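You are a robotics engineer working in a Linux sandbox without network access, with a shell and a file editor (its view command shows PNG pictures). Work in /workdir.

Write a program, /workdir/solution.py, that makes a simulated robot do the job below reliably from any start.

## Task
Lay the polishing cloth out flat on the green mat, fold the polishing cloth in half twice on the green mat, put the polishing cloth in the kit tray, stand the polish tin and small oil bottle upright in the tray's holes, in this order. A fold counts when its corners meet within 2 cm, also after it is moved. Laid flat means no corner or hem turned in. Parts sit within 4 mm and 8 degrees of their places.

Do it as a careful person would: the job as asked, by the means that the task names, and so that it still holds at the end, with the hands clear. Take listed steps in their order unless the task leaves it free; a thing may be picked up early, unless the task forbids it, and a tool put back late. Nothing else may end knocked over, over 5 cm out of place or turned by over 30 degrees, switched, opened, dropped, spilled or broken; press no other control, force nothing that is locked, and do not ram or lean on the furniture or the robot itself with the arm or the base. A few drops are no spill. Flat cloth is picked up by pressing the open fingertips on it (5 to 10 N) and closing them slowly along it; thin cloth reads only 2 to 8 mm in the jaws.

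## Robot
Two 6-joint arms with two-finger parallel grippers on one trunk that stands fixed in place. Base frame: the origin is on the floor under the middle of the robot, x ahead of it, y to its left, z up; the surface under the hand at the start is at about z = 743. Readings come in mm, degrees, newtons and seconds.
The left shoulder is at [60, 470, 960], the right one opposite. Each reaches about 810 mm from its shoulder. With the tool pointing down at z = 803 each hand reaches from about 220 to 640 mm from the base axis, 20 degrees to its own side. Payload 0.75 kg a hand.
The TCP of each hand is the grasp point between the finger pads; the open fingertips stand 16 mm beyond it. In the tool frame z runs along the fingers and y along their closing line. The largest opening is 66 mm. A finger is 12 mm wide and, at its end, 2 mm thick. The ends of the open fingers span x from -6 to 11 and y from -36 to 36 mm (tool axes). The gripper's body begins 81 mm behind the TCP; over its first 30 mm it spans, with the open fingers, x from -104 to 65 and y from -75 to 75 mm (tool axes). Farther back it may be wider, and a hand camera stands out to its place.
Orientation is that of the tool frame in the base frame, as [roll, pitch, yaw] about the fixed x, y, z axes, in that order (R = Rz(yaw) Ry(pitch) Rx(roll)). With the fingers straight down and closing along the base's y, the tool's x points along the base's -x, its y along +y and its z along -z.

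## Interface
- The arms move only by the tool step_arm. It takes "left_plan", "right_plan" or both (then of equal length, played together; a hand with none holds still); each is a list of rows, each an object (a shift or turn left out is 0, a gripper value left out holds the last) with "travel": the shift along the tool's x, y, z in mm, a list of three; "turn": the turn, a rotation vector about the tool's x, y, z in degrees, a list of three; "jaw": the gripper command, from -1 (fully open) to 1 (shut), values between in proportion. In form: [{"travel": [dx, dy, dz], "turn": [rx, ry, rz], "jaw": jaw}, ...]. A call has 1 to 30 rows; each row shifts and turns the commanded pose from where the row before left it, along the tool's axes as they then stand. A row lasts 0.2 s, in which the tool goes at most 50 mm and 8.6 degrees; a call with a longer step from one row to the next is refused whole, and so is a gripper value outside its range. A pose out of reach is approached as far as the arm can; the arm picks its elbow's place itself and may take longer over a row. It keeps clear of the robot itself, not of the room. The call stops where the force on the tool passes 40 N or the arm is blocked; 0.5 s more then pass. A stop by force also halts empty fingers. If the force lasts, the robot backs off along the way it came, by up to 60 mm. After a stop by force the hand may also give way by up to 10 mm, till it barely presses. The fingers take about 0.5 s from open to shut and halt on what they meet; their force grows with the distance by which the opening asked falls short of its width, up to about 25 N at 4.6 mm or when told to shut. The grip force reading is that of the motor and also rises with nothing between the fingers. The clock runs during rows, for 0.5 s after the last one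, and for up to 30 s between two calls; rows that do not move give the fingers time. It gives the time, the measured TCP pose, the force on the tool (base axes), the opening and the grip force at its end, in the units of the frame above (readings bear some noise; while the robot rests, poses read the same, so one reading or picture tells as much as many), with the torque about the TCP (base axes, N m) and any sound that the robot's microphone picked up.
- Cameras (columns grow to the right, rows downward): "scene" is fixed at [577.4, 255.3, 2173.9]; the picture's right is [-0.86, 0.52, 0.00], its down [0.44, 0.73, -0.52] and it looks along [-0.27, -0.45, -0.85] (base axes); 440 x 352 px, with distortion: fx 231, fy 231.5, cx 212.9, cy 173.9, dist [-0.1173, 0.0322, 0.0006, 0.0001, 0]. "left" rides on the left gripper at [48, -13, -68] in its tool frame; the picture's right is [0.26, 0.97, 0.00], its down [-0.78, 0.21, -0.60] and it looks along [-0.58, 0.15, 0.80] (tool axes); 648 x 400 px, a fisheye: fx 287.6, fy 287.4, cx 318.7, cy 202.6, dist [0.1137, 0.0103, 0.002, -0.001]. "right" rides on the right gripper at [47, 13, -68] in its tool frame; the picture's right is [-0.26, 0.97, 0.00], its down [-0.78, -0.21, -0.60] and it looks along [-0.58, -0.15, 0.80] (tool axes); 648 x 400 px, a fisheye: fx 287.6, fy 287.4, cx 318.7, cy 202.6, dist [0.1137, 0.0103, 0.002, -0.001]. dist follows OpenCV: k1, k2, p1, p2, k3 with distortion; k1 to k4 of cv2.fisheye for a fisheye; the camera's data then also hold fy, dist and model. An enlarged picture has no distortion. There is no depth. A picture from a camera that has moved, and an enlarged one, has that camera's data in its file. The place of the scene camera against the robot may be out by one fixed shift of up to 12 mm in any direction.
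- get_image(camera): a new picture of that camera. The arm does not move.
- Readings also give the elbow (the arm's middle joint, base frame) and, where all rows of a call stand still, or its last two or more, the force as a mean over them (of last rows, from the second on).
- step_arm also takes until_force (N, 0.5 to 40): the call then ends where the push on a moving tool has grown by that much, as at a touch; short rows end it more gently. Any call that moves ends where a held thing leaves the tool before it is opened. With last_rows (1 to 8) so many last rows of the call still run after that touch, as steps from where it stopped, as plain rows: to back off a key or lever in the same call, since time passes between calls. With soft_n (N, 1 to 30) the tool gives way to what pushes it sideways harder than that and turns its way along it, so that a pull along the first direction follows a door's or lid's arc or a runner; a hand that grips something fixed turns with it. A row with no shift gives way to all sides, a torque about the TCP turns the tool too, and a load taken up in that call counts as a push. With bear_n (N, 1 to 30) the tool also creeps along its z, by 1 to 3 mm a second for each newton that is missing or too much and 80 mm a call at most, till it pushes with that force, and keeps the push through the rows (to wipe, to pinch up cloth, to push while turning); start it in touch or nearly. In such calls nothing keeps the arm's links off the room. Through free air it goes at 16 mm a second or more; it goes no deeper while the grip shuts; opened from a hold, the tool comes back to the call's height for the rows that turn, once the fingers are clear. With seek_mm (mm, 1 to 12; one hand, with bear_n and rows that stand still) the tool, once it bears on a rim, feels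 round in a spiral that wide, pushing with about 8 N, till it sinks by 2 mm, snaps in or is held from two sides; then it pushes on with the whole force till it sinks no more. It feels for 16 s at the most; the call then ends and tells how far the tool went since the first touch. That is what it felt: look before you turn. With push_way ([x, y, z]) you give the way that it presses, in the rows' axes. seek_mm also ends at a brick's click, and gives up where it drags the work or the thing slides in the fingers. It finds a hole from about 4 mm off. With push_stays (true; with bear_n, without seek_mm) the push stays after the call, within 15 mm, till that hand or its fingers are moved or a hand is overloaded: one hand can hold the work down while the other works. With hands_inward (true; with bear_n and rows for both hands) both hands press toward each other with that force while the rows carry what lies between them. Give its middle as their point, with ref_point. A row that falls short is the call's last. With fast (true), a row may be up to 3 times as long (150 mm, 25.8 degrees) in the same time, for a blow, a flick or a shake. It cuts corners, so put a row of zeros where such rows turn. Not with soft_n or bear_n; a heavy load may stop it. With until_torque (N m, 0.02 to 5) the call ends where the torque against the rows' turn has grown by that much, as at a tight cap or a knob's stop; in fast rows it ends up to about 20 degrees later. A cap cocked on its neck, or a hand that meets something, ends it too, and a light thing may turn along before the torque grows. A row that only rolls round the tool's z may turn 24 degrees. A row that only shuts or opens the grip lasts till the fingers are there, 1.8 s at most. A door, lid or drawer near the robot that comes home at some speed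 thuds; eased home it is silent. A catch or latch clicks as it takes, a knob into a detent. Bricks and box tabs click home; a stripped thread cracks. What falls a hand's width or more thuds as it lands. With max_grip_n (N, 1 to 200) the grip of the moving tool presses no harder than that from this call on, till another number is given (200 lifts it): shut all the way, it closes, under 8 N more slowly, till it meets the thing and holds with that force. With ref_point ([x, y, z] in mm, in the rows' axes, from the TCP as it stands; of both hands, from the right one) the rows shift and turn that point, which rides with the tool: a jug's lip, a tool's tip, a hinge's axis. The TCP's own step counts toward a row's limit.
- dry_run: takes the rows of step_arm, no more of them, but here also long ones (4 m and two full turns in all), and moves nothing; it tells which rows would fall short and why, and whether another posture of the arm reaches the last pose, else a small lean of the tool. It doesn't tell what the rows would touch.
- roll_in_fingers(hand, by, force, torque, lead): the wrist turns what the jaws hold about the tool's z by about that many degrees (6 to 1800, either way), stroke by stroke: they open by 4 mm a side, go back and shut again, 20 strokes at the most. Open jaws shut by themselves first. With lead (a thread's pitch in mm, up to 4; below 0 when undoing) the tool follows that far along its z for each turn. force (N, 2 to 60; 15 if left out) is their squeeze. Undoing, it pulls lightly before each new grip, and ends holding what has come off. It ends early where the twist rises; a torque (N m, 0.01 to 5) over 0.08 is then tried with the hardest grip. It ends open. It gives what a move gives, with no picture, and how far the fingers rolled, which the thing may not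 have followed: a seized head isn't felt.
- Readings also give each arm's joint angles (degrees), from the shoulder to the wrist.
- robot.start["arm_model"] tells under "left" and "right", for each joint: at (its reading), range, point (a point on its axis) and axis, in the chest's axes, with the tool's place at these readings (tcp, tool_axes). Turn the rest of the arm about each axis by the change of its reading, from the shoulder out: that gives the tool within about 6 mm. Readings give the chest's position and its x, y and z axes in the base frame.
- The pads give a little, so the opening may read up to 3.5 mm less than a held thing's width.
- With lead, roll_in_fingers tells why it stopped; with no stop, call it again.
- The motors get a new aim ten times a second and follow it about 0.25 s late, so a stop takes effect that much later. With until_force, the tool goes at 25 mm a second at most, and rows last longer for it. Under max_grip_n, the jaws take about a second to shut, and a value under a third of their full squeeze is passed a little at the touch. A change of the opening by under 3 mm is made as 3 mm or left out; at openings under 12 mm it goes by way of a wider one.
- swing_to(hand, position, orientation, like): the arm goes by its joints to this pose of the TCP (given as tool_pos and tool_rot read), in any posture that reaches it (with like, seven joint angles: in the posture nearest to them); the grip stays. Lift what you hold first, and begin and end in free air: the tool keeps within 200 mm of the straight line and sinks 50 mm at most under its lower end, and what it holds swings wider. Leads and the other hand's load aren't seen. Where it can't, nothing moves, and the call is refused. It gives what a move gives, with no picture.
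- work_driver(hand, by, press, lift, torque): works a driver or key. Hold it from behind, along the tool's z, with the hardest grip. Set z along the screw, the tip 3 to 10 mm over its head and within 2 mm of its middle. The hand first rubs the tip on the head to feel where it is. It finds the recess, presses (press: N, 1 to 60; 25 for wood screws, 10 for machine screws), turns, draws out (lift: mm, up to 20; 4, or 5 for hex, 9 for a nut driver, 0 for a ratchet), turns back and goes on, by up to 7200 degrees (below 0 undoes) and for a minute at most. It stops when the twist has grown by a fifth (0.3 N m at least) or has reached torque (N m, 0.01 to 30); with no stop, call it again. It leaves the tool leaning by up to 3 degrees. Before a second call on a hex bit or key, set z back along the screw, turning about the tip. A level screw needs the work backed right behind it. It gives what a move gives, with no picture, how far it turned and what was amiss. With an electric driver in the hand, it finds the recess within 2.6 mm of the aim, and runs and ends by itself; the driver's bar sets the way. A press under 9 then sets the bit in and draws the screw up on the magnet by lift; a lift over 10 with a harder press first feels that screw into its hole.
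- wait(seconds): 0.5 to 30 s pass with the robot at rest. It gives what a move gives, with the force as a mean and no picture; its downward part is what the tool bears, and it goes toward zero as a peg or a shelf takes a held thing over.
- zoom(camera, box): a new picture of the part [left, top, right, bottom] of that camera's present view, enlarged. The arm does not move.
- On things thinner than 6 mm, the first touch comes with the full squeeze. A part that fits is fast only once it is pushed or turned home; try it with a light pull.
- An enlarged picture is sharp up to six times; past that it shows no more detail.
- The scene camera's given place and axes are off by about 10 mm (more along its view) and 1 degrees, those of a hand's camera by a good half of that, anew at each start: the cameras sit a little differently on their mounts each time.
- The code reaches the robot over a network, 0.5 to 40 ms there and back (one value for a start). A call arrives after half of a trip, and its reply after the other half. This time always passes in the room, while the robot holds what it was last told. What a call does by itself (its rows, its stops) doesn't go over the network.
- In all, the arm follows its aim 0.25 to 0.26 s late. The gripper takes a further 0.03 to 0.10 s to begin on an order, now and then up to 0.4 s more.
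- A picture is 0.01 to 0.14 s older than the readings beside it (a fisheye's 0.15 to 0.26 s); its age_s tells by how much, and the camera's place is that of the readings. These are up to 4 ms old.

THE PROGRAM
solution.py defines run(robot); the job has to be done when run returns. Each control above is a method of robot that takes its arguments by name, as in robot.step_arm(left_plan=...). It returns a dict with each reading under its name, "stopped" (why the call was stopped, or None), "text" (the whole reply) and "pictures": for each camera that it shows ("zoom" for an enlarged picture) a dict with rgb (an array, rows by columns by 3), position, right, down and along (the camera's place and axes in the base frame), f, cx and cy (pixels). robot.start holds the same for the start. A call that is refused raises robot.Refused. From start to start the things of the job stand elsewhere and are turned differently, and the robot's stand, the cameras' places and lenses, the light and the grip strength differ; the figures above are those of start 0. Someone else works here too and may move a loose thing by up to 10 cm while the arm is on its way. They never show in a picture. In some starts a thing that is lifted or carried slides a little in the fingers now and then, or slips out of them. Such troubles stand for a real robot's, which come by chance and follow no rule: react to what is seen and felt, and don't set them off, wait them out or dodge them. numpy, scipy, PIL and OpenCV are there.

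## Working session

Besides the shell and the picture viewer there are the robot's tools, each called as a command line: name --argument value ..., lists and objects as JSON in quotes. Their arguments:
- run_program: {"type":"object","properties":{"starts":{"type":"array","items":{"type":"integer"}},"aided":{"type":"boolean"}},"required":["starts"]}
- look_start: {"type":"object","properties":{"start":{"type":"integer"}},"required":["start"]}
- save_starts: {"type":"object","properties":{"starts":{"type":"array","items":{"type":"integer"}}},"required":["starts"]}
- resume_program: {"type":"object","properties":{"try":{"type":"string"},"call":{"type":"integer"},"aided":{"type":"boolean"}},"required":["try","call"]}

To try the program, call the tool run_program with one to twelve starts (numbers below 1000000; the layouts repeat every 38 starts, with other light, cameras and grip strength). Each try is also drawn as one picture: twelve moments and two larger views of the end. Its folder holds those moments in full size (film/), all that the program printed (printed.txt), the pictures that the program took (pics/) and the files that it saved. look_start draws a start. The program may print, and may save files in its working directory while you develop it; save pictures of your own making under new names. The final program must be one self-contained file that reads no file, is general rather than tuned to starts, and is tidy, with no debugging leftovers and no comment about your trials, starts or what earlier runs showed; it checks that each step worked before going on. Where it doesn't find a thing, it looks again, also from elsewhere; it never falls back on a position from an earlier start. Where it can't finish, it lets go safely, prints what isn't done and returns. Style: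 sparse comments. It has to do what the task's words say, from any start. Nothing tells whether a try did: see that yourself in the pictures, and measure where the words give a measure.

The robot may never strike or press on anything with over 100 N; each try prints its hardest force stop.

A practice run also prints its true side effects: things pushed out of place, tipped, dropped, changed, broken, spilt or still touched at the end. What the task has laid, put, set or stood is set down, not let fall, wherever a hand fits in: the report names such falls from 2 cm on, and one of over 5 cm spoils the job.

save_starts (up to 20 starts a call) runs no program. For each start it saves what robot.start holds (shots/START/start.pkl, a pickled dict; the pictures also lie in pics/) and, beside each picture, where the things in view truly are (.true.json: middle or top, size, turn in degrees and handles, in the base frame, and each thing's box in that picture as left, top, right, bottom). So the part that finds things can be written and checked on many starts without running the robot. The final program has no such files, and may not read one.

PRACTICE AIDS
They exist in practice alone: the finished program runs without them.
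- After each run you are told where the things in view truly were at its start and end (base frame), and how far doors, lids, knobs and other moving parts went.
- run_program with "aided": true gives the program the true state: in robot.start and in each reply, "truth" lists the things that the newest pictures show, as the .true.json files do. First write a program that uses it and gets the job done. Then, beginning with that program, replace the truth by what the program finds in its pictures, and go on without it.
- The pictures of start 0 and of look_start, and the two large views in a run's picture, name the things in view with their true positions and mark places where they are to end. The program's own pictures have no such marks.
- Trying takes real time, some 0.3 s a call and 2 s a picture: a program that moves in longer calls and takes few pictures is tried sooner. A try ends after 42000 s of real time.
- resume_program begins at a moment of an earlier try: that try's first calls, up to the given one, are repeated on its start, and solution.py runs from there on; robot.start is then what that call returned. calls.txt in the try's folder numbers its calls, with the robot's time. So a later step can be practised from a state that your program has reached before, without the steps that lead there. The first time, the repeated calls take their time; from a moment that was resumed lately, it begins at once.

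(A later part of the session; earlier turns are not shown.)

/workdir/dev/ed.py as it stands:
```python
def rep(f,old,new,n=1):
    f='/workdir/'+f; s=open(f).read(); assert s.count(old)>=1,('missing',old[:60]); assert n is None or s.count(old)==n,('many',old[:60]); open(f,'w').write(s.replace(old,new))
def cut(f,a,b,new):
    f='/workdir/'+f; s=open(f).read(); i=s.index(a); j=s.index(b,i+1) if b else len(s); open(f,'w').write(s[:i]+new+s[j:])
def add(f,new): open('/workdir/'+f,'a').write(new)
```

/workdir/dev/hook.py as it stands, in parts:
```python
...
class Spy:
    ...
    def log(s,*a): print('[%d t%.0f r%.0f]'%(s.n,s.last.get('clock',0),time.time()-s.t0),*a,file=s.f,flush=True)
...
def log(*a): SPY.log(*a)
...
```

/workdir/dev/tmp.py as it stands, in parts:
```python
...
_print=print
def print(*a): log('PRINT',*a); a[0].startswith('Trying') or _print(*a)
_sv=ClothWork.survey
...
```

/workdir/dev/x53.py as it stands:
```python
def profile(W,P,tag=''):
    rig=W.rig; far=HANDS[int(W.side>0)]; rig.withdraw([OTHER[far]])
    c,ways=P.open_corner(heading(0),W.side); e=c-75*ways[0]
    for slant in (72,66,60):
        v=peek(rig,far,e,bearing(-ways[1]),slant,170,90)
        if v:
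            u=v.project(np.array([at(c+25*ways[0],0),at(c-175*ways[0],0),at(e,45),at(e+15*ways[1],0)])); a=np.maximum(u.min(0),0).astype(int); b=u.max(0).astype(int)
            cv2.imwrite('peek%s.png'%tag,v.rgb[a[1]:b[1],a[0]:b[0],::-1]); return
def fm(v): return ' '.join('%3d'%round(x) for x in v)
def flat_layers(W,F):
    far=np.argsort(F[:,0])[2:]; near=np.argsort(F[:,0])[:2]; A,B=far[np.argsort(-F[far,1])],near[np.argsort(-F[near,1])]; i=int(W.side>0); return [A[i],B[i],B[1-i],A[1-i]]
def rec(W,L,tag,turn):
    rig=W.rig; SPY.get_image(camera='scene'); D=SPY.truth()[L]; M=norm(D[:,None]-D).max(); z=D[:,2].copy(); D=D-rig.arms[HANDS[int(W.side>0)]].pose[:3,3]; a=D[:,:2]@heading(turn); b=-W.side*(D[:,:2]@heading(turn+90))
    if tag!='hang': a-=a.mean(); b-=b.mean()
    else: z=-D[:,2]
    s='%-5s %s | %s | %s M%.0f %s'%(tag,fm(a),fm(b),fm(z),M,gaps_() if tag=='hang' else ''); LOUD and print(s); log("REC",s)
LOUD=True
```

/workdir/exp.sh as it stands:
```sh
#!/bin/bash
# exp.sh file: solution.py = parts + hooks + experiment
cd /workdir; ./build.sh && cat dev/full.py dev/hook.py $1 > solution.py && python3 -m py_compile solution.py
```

run_program --starts '[100,101,102,103,104,105,106,107,108,109]' --aided true

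```text
start 100: the program crashed; ended at 43 s after 33 calls; force stops 0; side effects: none; picture: runs/157_start100/film.png
truly, at the start (base frame, mm): polishing cloth middle [360.0, -68.0, 759.0], its own corners [[275.0, -16.0, 755.0], [374.0, -51.0, 744.0], [502.0, -116.0, 744.0], [290.0, -100.0, 748.0]], 24% lying open; green mat top [393.0, -19.0, 743.0], turned -90.0 degrees; kit tray top [314.0, -404.0, 745.0], turned -90.0 degrees; polish tin middle [298.0, 292.0, 754.0], turned -139.0 degrees; small oil bottle middle [473.0, 297.0, 777.0], turned -94.0 degrees; kit tray middle [353.0, -404.0, 755.0], turned -90.0 degrees
truly, at the end (base frame, mm): polishing cloth middle [360.0, -68.0, 759.0], its own corners [[275.0, -16.0, 755.0], [374.0, -51.0, 744.0], [502.0, -116.0, 744.0], [290.0, -100.0, 748.0]], 24% lying open; green mat top [393.0, -19.0, 743.0], turned -90.0 degrees; kit tray top [314.0, -404.0, 745.0], turned -90.0 degrees; polish tin middle [298.0, 292.0, 754.0], turned -139.0 degrees; small oil bottle middle [473.0, 297.0, 777.0], turned -94.0 degrees; kit tray middle [353.0, -404.0, 755.0], turned -90.0 degrees; four-slot shelf middle [383.0, 680.0, 746.0], turned -90.0 degrees; three-slot shelf middle [473.0, 680.0, 746.0], turned -90.0 degrees; teal dowel middle [340.0, -749.0, 783.0], turned -90.0 degrees; teal dowel middle [378.0, -749.0, 783.0], turned -90.0 degrees; teal dowel middle [302.0, -749.0, 783.0], turned -90.0 degrees; teal dowel middle [416.0, -749.0, 783.0], turned -90.0 degrees; teal dowel middle [454.0, -749.0, 783.0], turned -90.0 degrees; dowel holder middle [378.0, -749.0, 751.0], turned -90.0 degrees
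Traceback (most recent call last):
  File "solution.py", line 2032, in run
    try: f(robot)
         ~^^^^^^^
  File "solution.py", line 2179, in run
    SNAP=False; SPY=Spy(robot); RNG=np.random.default_rng(int(robot.start['left_tool_pos'][0]*10)); _run(SPY); log('END')
                                                                                                    ~~~~^^^^^
  File "solution.py", line 1939, in run
    kit.locate(*PARTS)
    ~~~~~~~~~~^^^^^^^^
  File "solution.py", line 1765, in locate
    foot = part.find(view)
  File "solution.py", line 2039, in g
    r=f(self,*a,**k); log('fold' if name[:4]=='fold' else name,fmt(self,r,*a) if fmt else r); return r
                      ~~~^^^^^^^^^^^^^^^^^^^^^^^^^^^^^^^^^^^^^^^^^^^^^^^^^^^^^^^^^^^^^^^^^^^
  File "solution.py", line 1978, in log
    def log(*a): SPY.log(*a)
                 ~~~~~~~^^^^
  File "solution.py", line 1972, in log
    def log(s,*a): print('[%d t%.0f r%.0f]'%(s.n,s.last.get('clock',0),time.time()-s.t0),*a,file=s.f,flush=True)
                   ~~~~~^^^^^^^^^^^^^^^^^^^^^^^^^^^^^^^^^^^^^^^^^^^^^^^^^^^^^^^^^^^^^^^^^^^^^^^^^^^^^^^^^^^^^^^^
TypeError: print() got an unexpected keyword argument 'file'

During handling of the above exception, another exception occurred:

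Traceback (most recent call last):
  File "solution.py", line 2034, in run
    log(traceback.format_exc()); print('EXC',repr(e)[:200])
    ~~~^^^^^^^^^^^^^^^^^^^^^^^^
  File "solution.py", line 1978, in log
    def log(*a): SPY.log(*a)
                 ~~~~~~~^^^^
  File "solution.py", line 1972, in log
    def log(s,*a): print('[%d t%.0f r%.0f]'%(s.n,s.last.get('clock',0),time.time()-s.t0),*a,file=s.f,flush=True)
                   ~~~~~^^^^^^^^^^^^^^^^^^^^^^^^^^^^^^^^^^^^^^^^^^^^^^^^^^^^^^^^^^^^^^^^^^^^^^^^^^^^^^^^^^^^^^^^
TypeError: print() got an unexpected keyword argument 'file'

start 101: the program crashed; ended at 42 s after 33 calls; force stops 0; side effects: none; picture: runs/157_start101/film.png
truly, at the start (base frame, mm): polishing cloth middle [459.0, 85.0, 756.0], its own corners [[372.0, 138.0, 744.0], [453.0, 63.0, 744.0], [587.0, 59.0, 749.0], [372.0, 69.0, 744.0]], 25% lying open; green mat top [493.0, 81.0, 743.0], turned -90.0 degrees; kit tray top [414.0, -304.0, 745.0], turned -90.0 degrees; polish tin middle [329.0, 388.0, 754.0], turned 165.0 degrees; small oil bottle middle [512.0, 371.0, 777.0], turned 117.0 degrees; kit tray middle [453.0, -304.0, 755.0], turned -90.0 degrees
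truly, at the end (base frame, mm): polishing cloth middle [459.0, 85.0, 756.0], its own corners [[372.0, 138.0, 744.0], [453.0, 63.0, 744.0], [587.0, 59.0, 749.0], [372.0, 69.0, 744.0]], 25% lying open; green mat top [493.0, 81.0, 743.0], turned -90.0 degrees; kit tray top [414.0, -304.0, 745.0], turned -90.0 degrees; polish tin middle [329.0, 388.0, 754.0], turned 165.0 degrees; small oil bottle middle [512.0, 371.0, 777.0], turned 117.0 degrees; kit tray middle [453.0, -304.0, 755.0], turned -90.0 degrees; teal dowel middle [402.0, -649.0, 783.0], turned -90.0 degrees; teal dowel middle [440.0, -649.0, 783.0], turned -90.0 degrees; teal dowel middle [478.0, -649.0, 783.0], turned -90.0 degrees; teal dowel middle [516.0, -649.0, 783.0], turned -90.0 degrees; dowel holder middle [478.0, -649.0, 751.0], turned -90.0 degrees; teal dowel middle [554.0, -649.0, 783.0], turned -90.0 degrees
Traceback (most recent call last):
  File "solution.py", line 2032, in run
    try: f(robot)
         ~^^^^^^^
  File "solution.py", line 2179, in run
    SNAP=False; SPY=Spy(robot); RNG=np.random.default_rng(int(robot.start['left_tool_pos'][0]*10)); _run(SPY); log('END')
                                                                                                    ~~~~^^^^^
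  File "solution.py", line 1939, in run
    kit.locate(*PARTS)
    ~~~~~~~~~~^^^^^^^^
  File "solution.py", line 1765, in locate
    foot = part.find(view)
  File "solution.py", line 2039, in g
    r=f(self,*a,**k); log('fold' if name[:4]=='fold' else name,fmt(self,r,*a) if fmt else r); return r
                      ~~~^^^^^^^^^^^^^^^^^^^^^^^^^^^^^^^^^^^^^^^^^^^^^^^^^^^^^^^^^^^^^^^^^^^
  File "solution.py", line 1978, in log
    def log(*a): SPY.log(*a)
                 ~~~~~~~^^^^
  File "solution.py", line 1972, in log
    def log(s,*a): print('[%d t%.0f r%.0f]'%(s.n,s.last.get('clock',0),time.time()-s.t0),*a,file=s.f,flush=True)
                   ~~~~~^^^^^^^^^^^^^^^^^^^^^^^^^^^^^^^^^^^^^^^^^^^^^^^^^^^^^^^^^^^^^^^^^^^^^^^^^^^^^^^^^^^^^^^^
TypeError: print() got an unexpected keyword argument 'file'

During handling of the above exception, another exception occurred:

Traceback (most recent call last):
  File "solution.py", line 2034, in run
    log(traceback.format_exc()); print('EXC',repr(e)[:200])
    ~~~^^^^^^^^^^^^^^^^^^^^^^^^
  File "solution.py", line 1978, in log
    def log(*a): SPY.log(*a)
                 ~~~~~~~^^^^
  File "solution.py", line 1972, in log
    def log(s,*a): print('[%d t%.0f r%.0f]'%(s.n,s.last.get('clock',0),time.time()-s.t0),*a,file=s.f,flush=True)
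                   ~~~~~^^^^^^^^^^^^^^^^^^^^^^^^^^^^^^^^^^^^^^^^^^^^^^^^^^^^^^^^^^^^^^^^^^^^^^^^^^^^^^^^^^^^^^^^
TypeError: print() got an unexpected keyword argument 'file'

start 102: the program crashed; ended at 43 s after 33 calls; force stops 0; side effects: none; picture: runs/157_start102/film.png
truly, at the start (base frame, mm): polishing cloth middle [347.0, 136.0, 759.0], its own corners [[265.0, 191.0, 744.0], [343.0, 139.0, 744.0], [487.0, 90.0, 744.0], [275.0, 114.0, 744.0]], 27% lying open; green mat top [393.0, 131.0, 743.0], turned -90.0 degrees; kit tray top [314.0, -254.0, 745.0], turned -90.0 degrees; polish tin middle [280.0, 436.0, 754.0], turned 155.0 degrees; small oil bottle middle [506.0, 416.0, 777.0], turned 86.0 degrees; kit tray middle [353.0, -254.0, 755.0], turned -90.0 degrees
truly, at the end (base frame, mm): polishing cloth middle [347.0, 136.0, 759.0], its own corners [[265.0, 191.0, 744.0], [343.0, 139.0, 744.0], [487.0, 90.0, 744.0], [275.0, 114.0, 744.0]], 27% lying open; green mat top [393.0, 131.0, 743.0], turned -90.0 degrees; kit tray top [314.0, -254.0, 745.0], turned -90.0 degrees; polish tin middle [280.0, 436.0, 754.0], turned 155.0 degrees; small oil bottle middle [506.0, 416.0, 777.0], turned 86.0 degrees; kit tray middle [353.0, -254.0, 755.0], turned -90.0 degrees; teal dowel middle [340.0, -599.0, 783.0], turned -90.0 degrees; teal dowel middle [378.0, -599.0, 783.0], turned -90.0 degrees; teal dowel middle [302.0, -599.0, 783.0], turned -90.0 degrees; teal dowel middle [416.0, -599.0, 783.0], turned -90.0 degrees; teal dowel middle [454.0, -599.0, 783.0], turned -90.0 degrees; dowel holder middle [378.0, -599.0, 751.0], turned -90.0 degrees
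Traceback (most recent call last):
  File "solution.py", line 2032, in run
    try: f(robot)
         ~^^^^^^^
  File "solution.py", line 2179, in run
    SNAP=False; SPY=Spy(robot); RNG=np.random.default_rng(int(robot.start['left_tool_pos'][0]*10)); _run(SPY); log('END')
                                                                                                    ~~~~^^^^^
  File "solution.py", line 1939, in run
    kit.locate(*PARTS)
    ~~~~~~~~~~^^^^^^^^
  File "solution.py", line 1765, in locate
    foot = part.find(view)
  File "solution.py", line 2039, in g
    r=f(self,*a,**k); log('fold' if name[:4]=='fold' else name,fmt(self,r,*a) if fmt else r); return r
                      ~~~^^^^^^^^^^^^^^^^^^^^^^^^^^^^^^^^^^^^^^^^^^^^^^^^^^^^^^^^^^^^^^^^^^^
  File "solution.py", line 1978, in log
    def log(*a): SPY.log(*a)
                 ~~~~~~~^^^^
  File "solution.py", line 1972, in log
    def log(s,*a): print('[%d t%.0f r%.0f]'%(s.n,s.last.get('clock',0),time.time()-s.t0),*a,file=s.f,flush=True)
                   ~~~~~^^^^^^^^^^^^^^^^^^^^^^^^^^^^^^^^^^^^^^^^^^^^^^^^^^^^^^^^^^^^^^^^^^^^^^^^^^^^^^^^^^^^^^^^
TypeError: print() got an unexpected keyword argument 'file'

During handling of the above exception, another exception occurred:

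Traceback (most recent call last):
  File "solution.py", line 2034, in run
    log(traceback.format_exc()); print('EXC',repr(e)[:200])
    ~~~^^^^^^^^^^^^^^^^^^^^^^^^
  File "solution.py", line 1978, in log
    def log(*a): SPY.log(*a)
                 ~~~~~~~^^^^
  File "solution.py", line 1972, in log
    def log(s,*a): print('[%d t%.0f r%.0f]'%(s.n,s.last.get('clock',0),time.time()-s.t0),*a,file=s.f,flush=True)
                   ~~~~~^^^^^^^^^^^^^^^^^^^^^^^^^^^^^^^^^^^^^^^^^^^^^^^^^^^^^^^^^^^^^^^^^^^^^^^^^^^^^^^^^^^^^^^^
TypeError: print() got an unexpected keyword argument 'file'

start 103: the program crashed; ended at 43 s after 33 calls; force stops 0; side effects: none; picture: runs/157_start103/film.png
truly, at the start (base frame, mm): polishing cloth middle [451.0, 43.0, 757.0], its own corners [[383.0, 105.0, 744.0], [469.0, 57.0, 744.0], [587.0, 0.0, 744.0], [366.0, -7.0, 744.0]], 29% lying open; green mat top [443.0, 31.0, 743.0], turned -90.0 degrees; kit tray top [364.0, -354.0, 745.0], turned -90.0 degrees; polish tin middle [301.0, 299.0, 754.0], turned -111.0 degrees; small oil bottle middle [554.0, 341.0, 777.0], turned 137.0 degrees; four-slot shelf middle [433.0, 730.0, 746.0], turned -90.0 degrees; three-slot shelf middle [523.0, 730.0, 746.0], turned -90.0 degrees; kit tray middle [403.0, -354.0, 755.0], turned -90.0 degrees; sample fob middle [604.0, 716.0, 760.0], turned -90.0 degrees; sample fob middle [604.0, 669.0, 760.0], turned -90.0 degrees; sample holder middle [628.0, 740.0, 748.0], turned -90.0 degrees; red sample disc middle [652.0, 739.0, 773.0], turned -90.0 degrees; yellow sample disc middle [652.0, 681.0, 773.0], turned -90.0 degrees
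truly, at the end (base frame, mm): polishing cloth middle [451.0, 43.0, 757.0], its own corners [[383.0, 105.0, 744.0], [469.0, 57.0, 744.0], [587.0, 0.0, 744.0], [366.0, -7.0, 744.0]], 29% lying open; green mat top [443.0, 31.0, 743.0], turned -90.0 degrees; kit tray top [364.0, -354.0, 745.0], turned -90.0 degrees; polish tin middle [301.0, 299.0, 754.0], turned -111.0 degrees; small oil bottle middle [554.0, 341.0, 777.0], turned 137.0 degrees; kit tray middle [403.0, -354.0, 755.0], turned -90.0 degrees; teal dowel middle [352.0, -699.0, 783.0], turned -90.0 degrees; teal dowel middle [390.0, -699.0, 783.0], turned -90.0 degrees; teal dowel middle [428.0, -699.0, 783.0], turned -90.0 degrees; teal dowel middle [466.0, -699.0, 783.0], turned -90.0 degrees; dowel holder middle [428.0, -699.0, 751.0], turned -90.0 degrees; teal dowel middle [504.0, -699.0, 783.0], turned -90.0 degrees
Traceback (most recent call last):
  File "solution.py", line 2032, in run
    try: f(robot)
         ~^^^^^^^
  File "solution.py", line 2179, in run
    SNAP=False; SPY=Spy(robot); RNG=np.random.default_rng(int(robot.start['left_tool_pos'][0]*10)); _run(SPY); log('END')
                                                                                                    ~~~~^^^^^
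  File "solution.py", line 1939, in run
    kit.locate(*PARTS)
    ~~~~~~~~~~^^^^^^^^
  File "solution.py", line 1765, in locate
    foot = part.find(view)
  File "solution.py", line 2039, in g
    r=f(self,*a,**k); log('fold' if name[:4]=='fold' else name,fmt(self,r,*a) if fmt else r); return r
                      ~~~^^^^^^^^^^^^^^^^^^^^^^^^^^^^^^^^^^^^^^^^^^^^^^^^^^^^^^^^^^^^^^^^^^^
  File "solution.py", line 1978, in log
    def log(*a): SPY.log(*a)
                 ~~~~~~~^^^^
  File "solution.py", line 1972, in log
    def log(s,*a): print('[%d t%.0f r%.0f]'%(s.n,s.last.get('clock',0),time.time()-s.t0),*a,file=s.f,flush=True)
                   ~~~~~^^^^^^^^^^^^^^^^^^^^^^^^^^^^^^^^^^^^^^^^^^^^^^^^^^^^^^^^^^^^^^^^^^^^^^^^^^^^^^^^^^^^^^^^
TypeError: print() got an unexpected keyword argument 'file'

During handling of the above exception, another exception occurred:

Traceback (most recent call last):
  File "solution.py", line 2034, in run
    log(traceback.format_exc()); print('EXC',repr(e)[:200])
    ~~~^^^^^^^^^^^^^^^^^^^^^^^^
  File "solution.py", line 1978, in log
    def log(*a): SPY.log(*a)
                 ~~~~~~~^^^^
  File "solution.py", line 1972, in log
    def log(s,*a): print('[%d t%.0f r%.0f]'%(s.n,s.last.get('clock',0),time.time()-s.t0),*a,file=s.f,flush=True)
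                   ~~~~~^^^^^^^^^^^^^^^^^^^^^^^^^^^^^^^^^^^^^^^^^^^^^^^^^^^^^^^^^^^^^^^^^^^^^^^^^^^^^^^^^^^^^^^^
TypeError: print() got an unexpected keyword argument 'file'

start 104: the program crashed; ended at 43 s after 33 calls; force stops 0; side effects: none; picture: runs/157_start104/film.png
truly, at the start (base frame, mm): polishing cloth middle [496.0, -29.0, 759.0], its own corners [[412.0, 34.0, 744.0], [478.0, -44.0, 744.0], [646.0, -106.0, 744.0], [428.0, -52.0, 744.0]], 27% lying open; green mat top [443.0, -19.0, 743.0], turned -90.0 degrees; kit tray top [364.0, -404.0, 745.0], turned -90.0 degrees; polish tin middle [374.0, 289.0, 754.0], turned -87.0 degrees; small oil bottle middle [513.0, 261.0, 777.0], turned 16.0 degrees; four-slot shelf middle [433.0, 680.0, 746.0], turned -90.0 degrees; three-slot shelf middle [523.0, 680.0, 746.0], turned -90.0 degrees; sample fob middle [604.0, 666.0, 760.0], turned -90.0 degrees; sample fob middle [604.0, 619.0, 760.0], turned -90.0 degrees; sample holder middle [628.0, 690.0, 748.0], turned -90.0 degrees; red sample disc middle [652.0, 689.0, 773.0], turned -90.0 degrees; kit tray middle [403.0, -404.0, 755.0], turned -90.0 degrees; yellow sample disc middle [652.0, 631.0, 773.0], turned -90.0 degrees
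truly, at the end (base frame, mm): polishing cloth middle [496.0, -29.0, 759.0], its own corners [[412.0, 34.0, 744.0], [478.0, -44.0, 744.0], [646.0, -106.0, 744.0], [428.0, -52.0, 744.0]], 27% lying open; green mat top [443.0, -19.0, 743.0], turned -90.0 degrees; kit tray top [364.0, -404.0, 745.0], turned -90.0 degrees; polish tin middle [374.0, 289.0, 754.0], turned -87.0 degrees; small oil bottle middle [513.0, 261.0, 777.0], turned 16.0 degrees; kit tray middle [403.0, -404.0, 755.0], turned -90.0 degrees; sample fob middle [604.0, 619.0, 760.0], turned -90.0 degrees; four-slot shelf middle [433.0, 680.0, 746.0], turned -90.0 degrees; yellow sample disc middle [652.0, 631.0, 773.0], turned -90.0 degrees; three-slot shelf middle [523.0, 680.0, 746.0], turned -90.0 degrees; teal dowel middle [352.0, -749.0, 783.0], turned -90.0 degrees; sample fob middle [604.0, 666.0, 760.0], turned -90.0 degrees; teal dowel middle [390.0, -749.0, 783.0], turned -90.0 degrees; teal dowel middle [428.0, -749.0, 783.0], turned -90.0 degrees; teal dowel middle [466.0, -749.0, 783.0], turned -90.0 degrees
Traceback (most recent call last):
  File "solution.py", line 2032, in run
    try: f(robot)
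         ~^^^^^^^
  File "solution.py", line 2179, in run
    SNAP=False; SPY=Spy(robot); RNG=np.random.default_rng(int(robot.start['left_tool_pos'][0]*10)); _run(SPY); log('END')
                                                                                                    ~~~~^^^^^
  File "solution.py", line 1939, in run
    kit.locate(*PARTS)
    ~~~~~~~~~~^^^^^^^^
  File "solution.py", line 1765, in locate
    foot = part.find(view)
  File "solution.py", line 2039, in g
    r=f(self,*a,**k); log('fold' if name[:4]=='fold' else name,fmt(self,r,*a) if fmt else r); return r
                      ~~~^^^^^^^^^^^^^^^^^^^^^^^^^^^^^^^^^^^^^^^^^^^^^^^^^^^^^^^^^^^^^^^^^^^
  File "solution.py", line 1978, in log
    def log(*a): SPY.log(*a)
                 ~~~~~~~^^^^
  File "solution.py", line 1972, in log
    def log(s,*a): print('[%d t%.0f r%.0f]'%(s.n,s.last.get('clock',0),time.time()-s.t0),*a,file=s.f,flush=True)
                   ~~~~~^^^^^^^^^^^^^^^^^^^^^^^^^^^^^^^^^^^^^^^^^^^^^^^^^^^^^^^^^^^^^^^^^^^^^^^^^^^^^^^^^^^^^^^^
TypeError: print() got an unexpected keyword argument 'file'

During handling of the above exception, another exception occurred:

Traceback (most recent call last):
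  File "solution.py", line 2034, in run
    log(traceback.format_exc()); print('EXC',repr(e)[:200])
    ~~~^^^^^^^^^^^^^^^^^^^^^^^^
  File "solution.py", line 1978, in log
    def log(*a): SPY.log(*a)
                 ~~~~~~~^^^^
  File "solution.py", line 1972, in log
    def log(s,*a): print('[%d t%.0f r%.0f]'%(s.n,s.last.get('clock',0),time.time()-s.t0),*a,file=s.f,flush=True)
                   ~~~~~^^^^^^^^^^^^^^^^^^^^^^^^^^^^^^^^^^^^^^^^^^^^^^^^^^^^^^^^^^^^^^^^^^^^^^^^^^^^^^^^^^^^^^^^
TypeError: print() got an unexpected keyword argument 'file'

start 105: the program crashed; ended at 43 s after 33 calls; force stops 0; side effects: none; picture: runs/157_start105/film.png
truly, at the start (base frame, mm): polishing cloth middle [488.0, -33.0, 758.0], its own corners [[445.0, 61.0, 744.0], [465.0, -31.0, 748.0], [577.0, -143.0, 744.0], [419.0, -2.0, 744.0]], 26% lying open; green mat top [493.0, -19.0, 743.0], turned -90.0 degrees; kit tray top [414.0, -404.0, 745.0], turned -90.0 degrees; polish tin middle [315.0, 288.0, 754.0], turned -153.0 degrees; small oil bottle middle [534.0, 256.0, 777.0], turned -5.0 degrees; four-slot shelf middle [483.0, 680.0, 746.0], turned -90.0 degrees; three-slot shelf middle [573.0, 680.0, 746.0], turned -90.0 degrees; sample fob middle [654.0, 666.0, 760.0], turned -90.0 degrees; sample fob middle [654.0, 619.0, 760.0], turned -90.0 degrees; kit tray middle [453.0, -404.0, 755.0], turned -90.0 degrees; sample holder middle [678.0, 690.0, 748.0], turned -90.0 degrees; red sample disc middle [702.0, 689.0, 773.0], turned -90.0 degrees
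truly, at the end (base frame, mm): polishing cloth middle [488.0, -33.0, 758.0], its own corners [[445.0, 61.0, 744.0], [465.0, -31.0, 748.0], [577.0, -143.0, 744.0], [419.0, -2.0, 744.0]], 26% lying open; green mat top [493.0, -19.0, 743.0], turned -90.0 degrees; kit tray top [414.0, -404.0, 745.0], turned -90.0 degrees; polish tin middle [315.0, 288.0, 754.0], turned -153.0 degrees; small oil bottle middle [534.0, 256.0, 777.0], turned -5.0 degrees; kit tray middle [453.0, -404.0, 755.0], turned -90.0 degrees; four-slot shelf middle [483.0, 680.0, 746.0], turned -90.0 degrees; three-slot shelf middle [573.0, 680.0, 746.0], turned -90.0 degrees; teal dowel middle [402.0, -749.0, 783.0], turned -90.0 degrees; teal dowel middle [440.0, -749.0, 783.0], turned -90.0 degrees; teal dowel middle [478.0, -749.0, 783.0], turned -90.0 degrees
Traceback (most recent call last):
  File "solution.py", line 2032, in run
    try: f(robot)
         ~^^^^^^^
  File "solution.py", line 2179, in run
    SNAP=False; SPY=Spy(robot); RNG=np.random.default_rng(int(robot.start['left_tool_pos'][0]*10)); _run(SPY); log('END')
                                                                                                    ~~~~^^^^^
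  File "solution.py", line 1939, in run
    kit.locate(*PARTS)
    ~~~~~~~~~~^^^^^^^^
  File "solution.py", line 1765, in locate
    foot = part.find(view)
  File "solution.py", line 2039, in g
    r=f(self,*a,**k); log('fold' if name[:4]=='fold' else name,fmt(self,r,*a) if fmt else r); return r
                      ~~~^^^^^^^^^^^^^^^^^^^^^^^^^^^^^^^^^^^^^^^^^^^^^^^^^^^^^^^^^^^^^^^^^^^
  File "solution.py", line 1978, in log
    def log(*a): SPY.log(*a)
                 ~~~~~~~^^^^
  File "solution.py", line 1972, in log
    def log(s,*a): print('[%d t%.0f r%.0f]'%(s.n,s.last.get('clock',0),time.time()-s.t0),*a,file=s.f,flush=True)
                   ~~~~~^^^^^^^^^^^^^^^^^^^^^^^^^^^^^^^^^^^^^^^^^^^^^^^^^^^^^^^^^^^^^^^^^^^^^^^^^^^^^^^^^^^^^^^^
TypeError: print() got an unexpected keyword argument 'file'

During handling of the above exception, another exception occurred:

Traceback (most recent call last):
  File "solution.py", line 2034, in run
    log(traceback.format_exc()); print('EXC',repr(e)[:200])
    ~~~^^^^^^^^^^^^^^^^^^^^^^^^
  File "solution.py", line 1978, in log
    def log(*a): SPY.log(*a)
                 ~~~~~~~^^^^
  File "solution.py", line 1972, in log
    def log(s,*a): print('[%d t%.0f r%.0f]'%(s.n,s.last.get('clock',0),time.time()-s.t0),*a,file=s.f,flush=True)
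                   ~~~~~^^^^^^^^^^^^^^^^^^^^^^^^^^^^^^^^^^^^^^^^^^^^^^^^^^^^^^^^^^^^^^^^^^^^^^^^^^^^^^^^^^^^^^^^
TypeError: print() got an unexpected keyword argument 'file'

start 106: the program crashed; ended at 41 s after 33 calls; force stops 0; side effects: none; picture: runs/157_start106/film.png
truly, at the start (base frame, mm): polishing cloth middle [395.0, 79.0, 758.0], its own corners [[317.0, 141.0, 744.0], [415.0, 73.0, 744.0], [526.0, -31.0, 744.0], [330.0, 105.0, 745.0]], 27% lying open; green mat top [393.0, 81.0, 743.0], turned -90.0 degrees; kit tray top [314.0, -304.0, 745.0], turned -90.0 degrees; polish tin middle [248.0, 372.0, 754.0], turned 167.0 degrees; small oil bottle middle [528.0, 380.0, 777.0], turned -32.0 degrees; kit tray middle [353.0, -304.0, 755.0], turned -90.0 degrees
truly, at the end (base frame, mm): polishing cloth middle [395.0, 79.0, 758.0], its own corners [[317.0, 141.0, 744.0], [415.0, 73.0, 744.0], [526.0, -31.0, 744.0], [330.0, 105.0, 745.0]], 27% lying open; green mat top [393.0, 81.0, 743.0], turned -90.0 degrees; kit tray top [314.0, -304.0, 745.0], turned -90.0 degrees; polish tin middle [248.0, 372.0, 754.0], turned 167.0 degrees; small oil bottle middle [528.0, 380.0, 777.0], turned -32.0 degrees; kit tray middle [353.0, -304.0, 755.0], turned -90.0 degrees; teal dowel middle [340.0, -649.0, 783.0], turned -90.0 degrees; teal dowel middle [378.0, -649.0, 783.0], turned -90.0 degrees; teal dowel middle [302.0, -649.0, 783.0], turned -90.0 degrees; teal dowel middle [416.0, -649.0, 783.0], turned -90.0 degrees; teal dowel middle [454.0, -649.0, 783.0], turned -90.0 degrees; dowel holder middle [378.0, -649.0, 751.0], turned -90.0 degrees
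Traceback (most recent call last):
  File "solution.py", line 2032, in run
    try: f(robot)
         ~^^^^^^^
  File "solution.py", line 2179, in run
    SNAP=False; SPY=Spy(robot); RNG=np.random.default_rng(int(robot.start['left_tool_pos'][0]*10)); _run(SPY); log('END')
                                                                                                    ~~~~^^^^^
  File "solution.py", line 1939, in run
    kit.locate(*PARTS)
    ~~~~~~~~~~^^^^^^^^
  File "solution.py", line 1765, in locate
    foot = part.find(view)
  File "solution.py", line 2039, in g
    r=f(self,*a,**k); log('fold' if name[:4]=='fold' else name,fmt(self,r,*a) if fmt else r); return r
                      ~~~^^^^^^^^^^^^^^^^^^^^^^^^^^^^^^^^^^^^^^^^^^^^^^^^^^^^^^^^^^^^^^^^^^^
  File "solution.py", line 1978, in log
    def log(*a): SPY.log(*a)
                 ~~~~~~~^^^^
  File "solution.py", line 1972, in log
    def log(s,*a): print('[%d t%.0f r%.0f]'%(s.n,s.last.get('clock',0),time.time()-s.t0),*a,file=s.f,flush=True)
                   ~~~~~^^^^^^^^^^^^^^^^^^^^^^^^^^^^^^^^^^^^^^^^^^^^^^^^^^^^^^^^^^^^^^^^^^^^^^^^^^^^^^^^^^^^^^^^
TypeError: print() got an unexpected keyword argument 'file'

During handling of the above exception, another exception occurred:

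Traceback (most recent call last):
  File "solution.py", line 2034, in run
    log(traceback.format_exc()); print('EXC',repr(e)[:200])
    ~~~^^^^^^^^^^^^^^^^^^^^^^^^
  File "solution.py", line 1978, in log
    def log(*a): SPY.log(*a)
                 ~~~~~~~^^^^
  File "solution.py", line 1972, in log
    def log(s,*a): print('[%d t%.0f r%.0f]'%(s.n,s.last.get('clock',0),time.time()-s.t0),*a,file=s.f,flush=True)
                   ~~~~~^^^^^^^^^^^^^^^^^^^^^^^^^^^^^^^^^^^^^^^^^^^^^^^^^^^^^^^^^^^^^^^^^^^^^^^^^^^^^^^^^^^^^^^^
TypeError: print() got an unexpected keyword argument 'file'

start 107: the program crashed; ended at 42 s after 33 calls; force stops 0; side effects: none; picture: runs/157_start107/film.png
truly, at the start (base frame, mm): polishing cloth middle [388.0, 64.0, 757.0], its own corners [[302.0, 118.0, 744.0], [391.0, 34.0, 744.0], [508.0, 48.0, 744.0], [310.0, 73.0, 749.0]], 25% lying open; green mat top [393.0, 81.0, 743.0], turned -90.0 degrees; kit tray top [314.0, -304.0, 745.0], turned -90.0 degrees; polish tin middle [261.0, 387.0, 754.0], turned 79.0 degrees; small oil bottle middle [393.0, 389.0, 777.0], turned -35.0 degrees; kit tray middle [353.0, -304.0, 755.0], turned -90.0 degrees
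truly, at the end (base frame, mm): polishing cloth middle [388.0, 64.0, 757.0], its own corners [[302.0, 118.0, 744.0], [391.0, 34.0, 744.0], [508.0, 48.0, 744.0], [310.0, 73.0, 749.0]], 25% lying open; green mat top [393.0, 81.0, 743.0], turned -90.0 degrees; kit tray top [314.0, -304.0, 745.0], turned -90.0 degrees; polish tin middle [261.0, 387.0, 754.0], turned 79.0 degrees; small oil bottle middle [393.0, 389.0, 777.0], turned -35.0 degrees; kit tray middle [353.0, -304.0, 755.0], turned -90.0 degrees; teal dowel middle [340.0, -649.0, 783.0], turned -90.0 degrees; teal dowel middle [378.0, -649.0, 783.0], turned -90.0 degrees; teal dowel middle [302.0, -649.0, 783.0], turned -90.0 degrees; teal dowel middle [416.0, -649.0, 783.0], turned -90.0 degrees; teal dowel middle [454.0, -649.0, 783.0], turned -90.0 degrees; dowel holder middle [378.0, -649.0, 751.0], turned -90.0 degrees
Traceback (most recent call last):
  File "solution.py", line 2032, in run
    try: f(robot)
         ~^^^^^^^
  File "solution.py", line 2179, in run
    SNAP=False; SPY=Spy(robot); RNG=np.random.default_rng(int(robot.start['left_tool_pos'][0]*10)); _run(SPY); log('END')
                                                                                                    ~~~~^^^^^
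  File "solution.py", line 1939, in run
    kit.locate(*PARTS)
    ~~~~~~~~~~^^^^^^^^
  File "solution.py", line 1765, in locate
    foot = part.find(view)
  File "solution.py", line 2039, in g
    r=f(self,*a,**k); log('fold' if name[:4]=='fold' else name,fmt(self,r,*a) if fmt else r); return r
                      ~~~^^^^^^^^^^^^^^^^^^^^^^^^^^^^^^^^^^^^^^^^^^^^^^^^^^^^^^^^^^^^^^^^^^^
  File "solution.py", line 1978, in log
    def log(*a): SPY.log(*a)
                 ~~~~~~~^^^^
  File "solution.py", line 1972, in log
    def log(s,*a): print('[%d t%.0f r%.0f]'%(s.n,s.last.get('clock',0),time.time()-s.t0),*a,file=s.f,flush=True)
                   ~~~~~^^^^^^^^^^^^^^^^^^^^^^^^^^^^^^^^^^^^^^^^^^^^^^^^^^^^^^^^^^^^^^^^^^^^^^^^^^^^^^^^^^^^^^^^
TypeError: print() got an unexpected keyword argument 'file'

During handling of the above exception, another exception occurred:

Traceback (most recent call last):
  File "solution.py", line 2034, in run
    log(traceback.format_exc()); print('EXC',repr(e)[:200])
    ~~~^^^^^^^^^^^^^^^^^^^^^^^^
  File "solution.py", line 1978, in log
    def log(*a): SPY.log(*a)
                 ~~~~~~~^^^^
  File "solution.py", line 1972, in log
    def log(s,*a): print('[%d t%.0f r%.0f]'%(s.n,s.last.get('clock',0),time.time()-s.t0),*a,file=s.f,flush=True)
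                   ~~~~~^^^^^^^^^^^^^^^^^^^^^^^^^^^^^^^^^^^^^^^^^^^^^^^^^^^^^^^^^^^^^^^^^^^^^^^^^^^^^^^^^^^^^^^^
TypeError: print() got an unexpected keyword argument 'file'

start 108: the program crashed; ended at 42 s after 33 calls; force stops 0; side effects: none; picture: runs/157_start108/film.png
truly, at the start (base frame, mm): polishing cloth middle [403.0, -99.0, 760.0], its own corners [[343.0, -1.0, 744.0], [404.0, -106.0, 744.0], [512.0, -203.0, 744.0], [332.0, -82.0, 746.0]], 25% lying open; green mat top [443.0, -69.0, 743.0], turned -90.0 degrees; kit tray top [364.0, -454.0, 745.0], turned -90.0 degrees; polish tin middle [337.0, 231.0, 754.0], turned 9.0 degrees; small oil bottle middle [486.0, 226.0, 777.0], turned -149.0 degrees; kit tray middle [403.0, -454.0, 755.0], turned -90.0 degrees
truly, at the end (base frame, mm): polishing cloth middle [403.0, -99.0, 760.0], its own corners [[343.0, -1.0, 744.0], [404.0, -106.0, 744.0], [512.0, -203.0, 744.0], [332.0, -82.0, 746.0]], 25% lying open; green mat top [443.0, -69.0, 743.0], turned -90.0 degrees; kit tray top [364.0, -454.0, 745.0], turned -90.0 degrees; polish tin middle [337.0, 231.0, 754.0], turned 9.0 degrees; small oil bottle middle [486.0, 226.0, 777.0], turned -149.0 degrees; kit tray middle [403.0, -454.0, 755.0], turned -90.0 degrees; three-slot shelf middle [523.0, 630.0, 746.0], turned -90.0 degrees
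Traceback (most recent call last):
  File "solution.py", line 2032, in run
    try: f(robot)
         ~^^^^^^^
  File "solution.py", line 2179, in run
    SNAP=False; SPY=Spy(robot); RNG=np.random.default_rng(int(robot.start['left_tool_pos'][0]*10)); _run(SPY); log('END')
                                                                                                    ~~~~^^^^^
  File "solution.py", line 1939, in run
    kit.locate(*PARTS)
    ~~~~~~~~~~^^^^^^^^
  File "solution.py", line 1765, in locate
    foot = part.find(view)
  File "solution.py", line 2039, in g
    r=f(self,*a,**k); log('fold' if name[:4]=='fold' else name,fmt(self,r,*a) if fmt else r); return r
                      ~~~^^^^^^^^^^^^^^^^^^^^^^^^^^^^^^^^^^^^^^^^^^^^^^^^^^^^^^^^^^^^^^^^^^^
  File "solution.py", line 1978, in log
    def log(*a): SPY.log(*a)
                 ~~~~~~~^^^^
  File "solution.py", line 1972, in log
    def log(s,*a): print('[%d t%.0f r%.0f]'%(s.n,s.last.get('clock',0),time.time()-s.t0),*a,file=s.f,flush=True)
                   ~~~~~^^^^^^^^^^^^^^^^^^^^^^^^^^^^^^^^^^^^^^^^^^^^^^^^^^^^^^^^^^^^^^^^^^^^^^^^^^^^^^^^^^^^^^^^
TypeError: print() got an unexpected keyword argument 'file'

During handling of the above exception, another exception occurred:

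Traceback (most recent call last):
  File "solution.py", line 2034, in run
    log(traceback.format_exc()); print('EXC',repr(e)[:200])
    ~~~^^^^^^^^^^^^^^^^^^^^^^^^
  File "solution.py", line 1978, in log
    def log(*a): SPY.log(*a)
                 ~~~~~~~^^^^
  File "solution.py", line 1972, in log
    def log(s,*a): print('[%d t%.0f r%.0f]'%(s.n,s.last.get('clock',0),time.time()-s.t0),*a,file=s.f,flush=True)
                   ~~~~~^^^^^^^^^^^^^^^^^^^^^^^^^^^^^^^^^^^^^^^^^^^^^^^^^^^^^^^^^^^^^^^^^^^^^^^^^^^^^^^^^^^^^^^^
TypeError: print() got an unexpected keyword argument 'file'

start 109: the program crashed; ended at 42 s after 33 calls; force stops 0; side effects: none; picture: runs/157_start109/film.png
truly, at the start (base frame, mm): polishing cloth middle [529.0, -24.0, 760.0], its own corners [[473.0, 58.0, 744.0], [532.0, -32.0, 744.0], [652.0, -108.0, 744.0], [449.0, -8.0, 744.0]], 22% lying open; green mat top [493.0, -19.0, 743.0], turned -90.0 degrees; kit tray top [414.0, -404.0, 745.0], turned -90.0 degrees; polish tin middle [364.0, 288.0, 754.0], turned 152.0 degrees; small oil bottle middle [664.0, 299.0, 777.0], turned 10.0 degrees; four-slot shelf middle [483.0, 680.0, 746.0], turned -90.0 degrees; kit tray middle [453.0, -404.0, 755.0], turned -90.0 degrees; three-slot shelf middle [573.0, 680.0, 746.0], turned -90.0 degrees; sample fob middle [654.0, 666.0, 760.0], turned -90.0 degrees; sample fob middle [654.0, 619.0, 760.0], turned -90.0 degrees
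truly, at the end (base frame, mm): polishing cloth middle [529.0, -24.0, 760.0], its own corners [[473.0, 58.0, 744.0], [532.0, -32.0, 744.0], [652.0, -108.0, 744.0], [449.0, -8.0, 744.0]], 22% lying open; kit tray top [414.0, -404.0, 745.0], turned -90.0 degrees; polish tin middle [364.0, 288.0, 754.0], turned 152.0 degrees; small oil bottle middle [664.0, 299.0, 777.0], turned 10.0 degrees; kit tray middle [453.0, -404.0, 755.0], turned -90.0 degrees; teal dowel middle [402.0, -749.0, 783.0], turned -90.0 degrees; teal dowel middle [440.0, -749.0, 783.0], turned -90.0 degrees; teal dowel middle [478.0, -749.0, 783.0], turned -90.0 degrees
Traceback (most recent call last):
  File "solution.py", line 2032, in run
    try: f(robot)
         ~^^^^^^^
  File "solution.py", line 2179, in run
    SNAP=False; SPY=Spy(robot); RNG=np.random.default_rng(int(robot.start['left_tool_pos'][0]*10)); _run(SPY); log('END')
                                                                                                    ~~~~^^^^^
  File "solution.py", line 1939, in run
    kit.locate(*PARTS)
    ~~~~~~~~~~^^^^^^^^
  File "solution.py", line 1765, in locate
    foot = part.find(view)
  File "solution.py", line 2039, in g
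    r=f(self,*a,**k); log('fold' if name[:4]=='fold' else name,fmt(self,r,*a) if fmt else r); return r
                      ~~~^^^^^^^^^^^^^^^^^^^^^^^^^^^^^^^^^^^^^^^^^^^^^^^^^^^^^^^^^^^^^^^^^^^
  File "solution.py", line 1978, in log
    def log(*a): SPY.log(*a)
                 ~~~~~~~^^^^
  File "solution.py", line 1972, in log
    def log(s,*a): print('[%d t%.0f r%.0f]'%(s.n,s.last.get('clock',0),time.time()-s.t0),*a,file=s.f,flush=True)
                   ~~~~~^^^^^^^^^^^^^^^^^^^^^^^^^^^^^^^^^^^^^^^^^^^^^^^^^^^^^^^^^^^^^^^^^^^^^^^^^^^^^^^^^^^^^^^^
TypeError: print() got an unexpected keyword argument 'file'

During handling of the above exception, another exception occurred:

Traceback (most recent call last):
  File "solution.py", line 2034, in run
    log(traceback.format_exc()); print('EXC',repr(e)[:200])
    ~~~^^^^^^^^^^^^^^^^^^^^^^^^
  File "solution.py", line 1978, in log
    def log(*a): SPY.log(*a)
                 ~~~~~~~^^^^
  File "solution.py", line 1972, in log
    def log(s,*a): print('[%d t%.0f r%.0f]'%(s.n,s.last.get('clock',0),time.time()-s.t0),*a,file=s.f,flush=True)
                   ~~~~~^^^^^^^^^^^^^^^^^^^^^^^^^^^^^^^^^^^^^^^^^^^^^^^^^^^^^^^^^^^^^^^^^^^^^^^^^^^^^^^^^^^^^^^^
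TypeError: print() got an unexpected keyword argument 'file'
```

```bash
cd /workdir/dev; python3 - <<'E'
from ed import *
rep('dev/e54.py',"def print(*a): log('PRINT',*a); a[0].startswith('Trying') or _print(*a)","""def print(*a,**k):
    if k: return _print(*a,**k)
    log('PRINT',*a); str(a[0]).startswith('Trying') or _print(*a)""")
rep('dev/hook.py',"            log(traceback.format_exc()); print('EXC',repr(e)[:200])","            open('log.txt','a').write('[0 t0 r0] '+traceback.format_exc()); sys.stdout.write('EXC '+repr(e)[:200]+'\\n')")
E
cat x53.py e54.py > tmp.py; ../exp.sh dev/tmp.py; rm -rf ../runs/157_*/v
```

```text
(no output)
```

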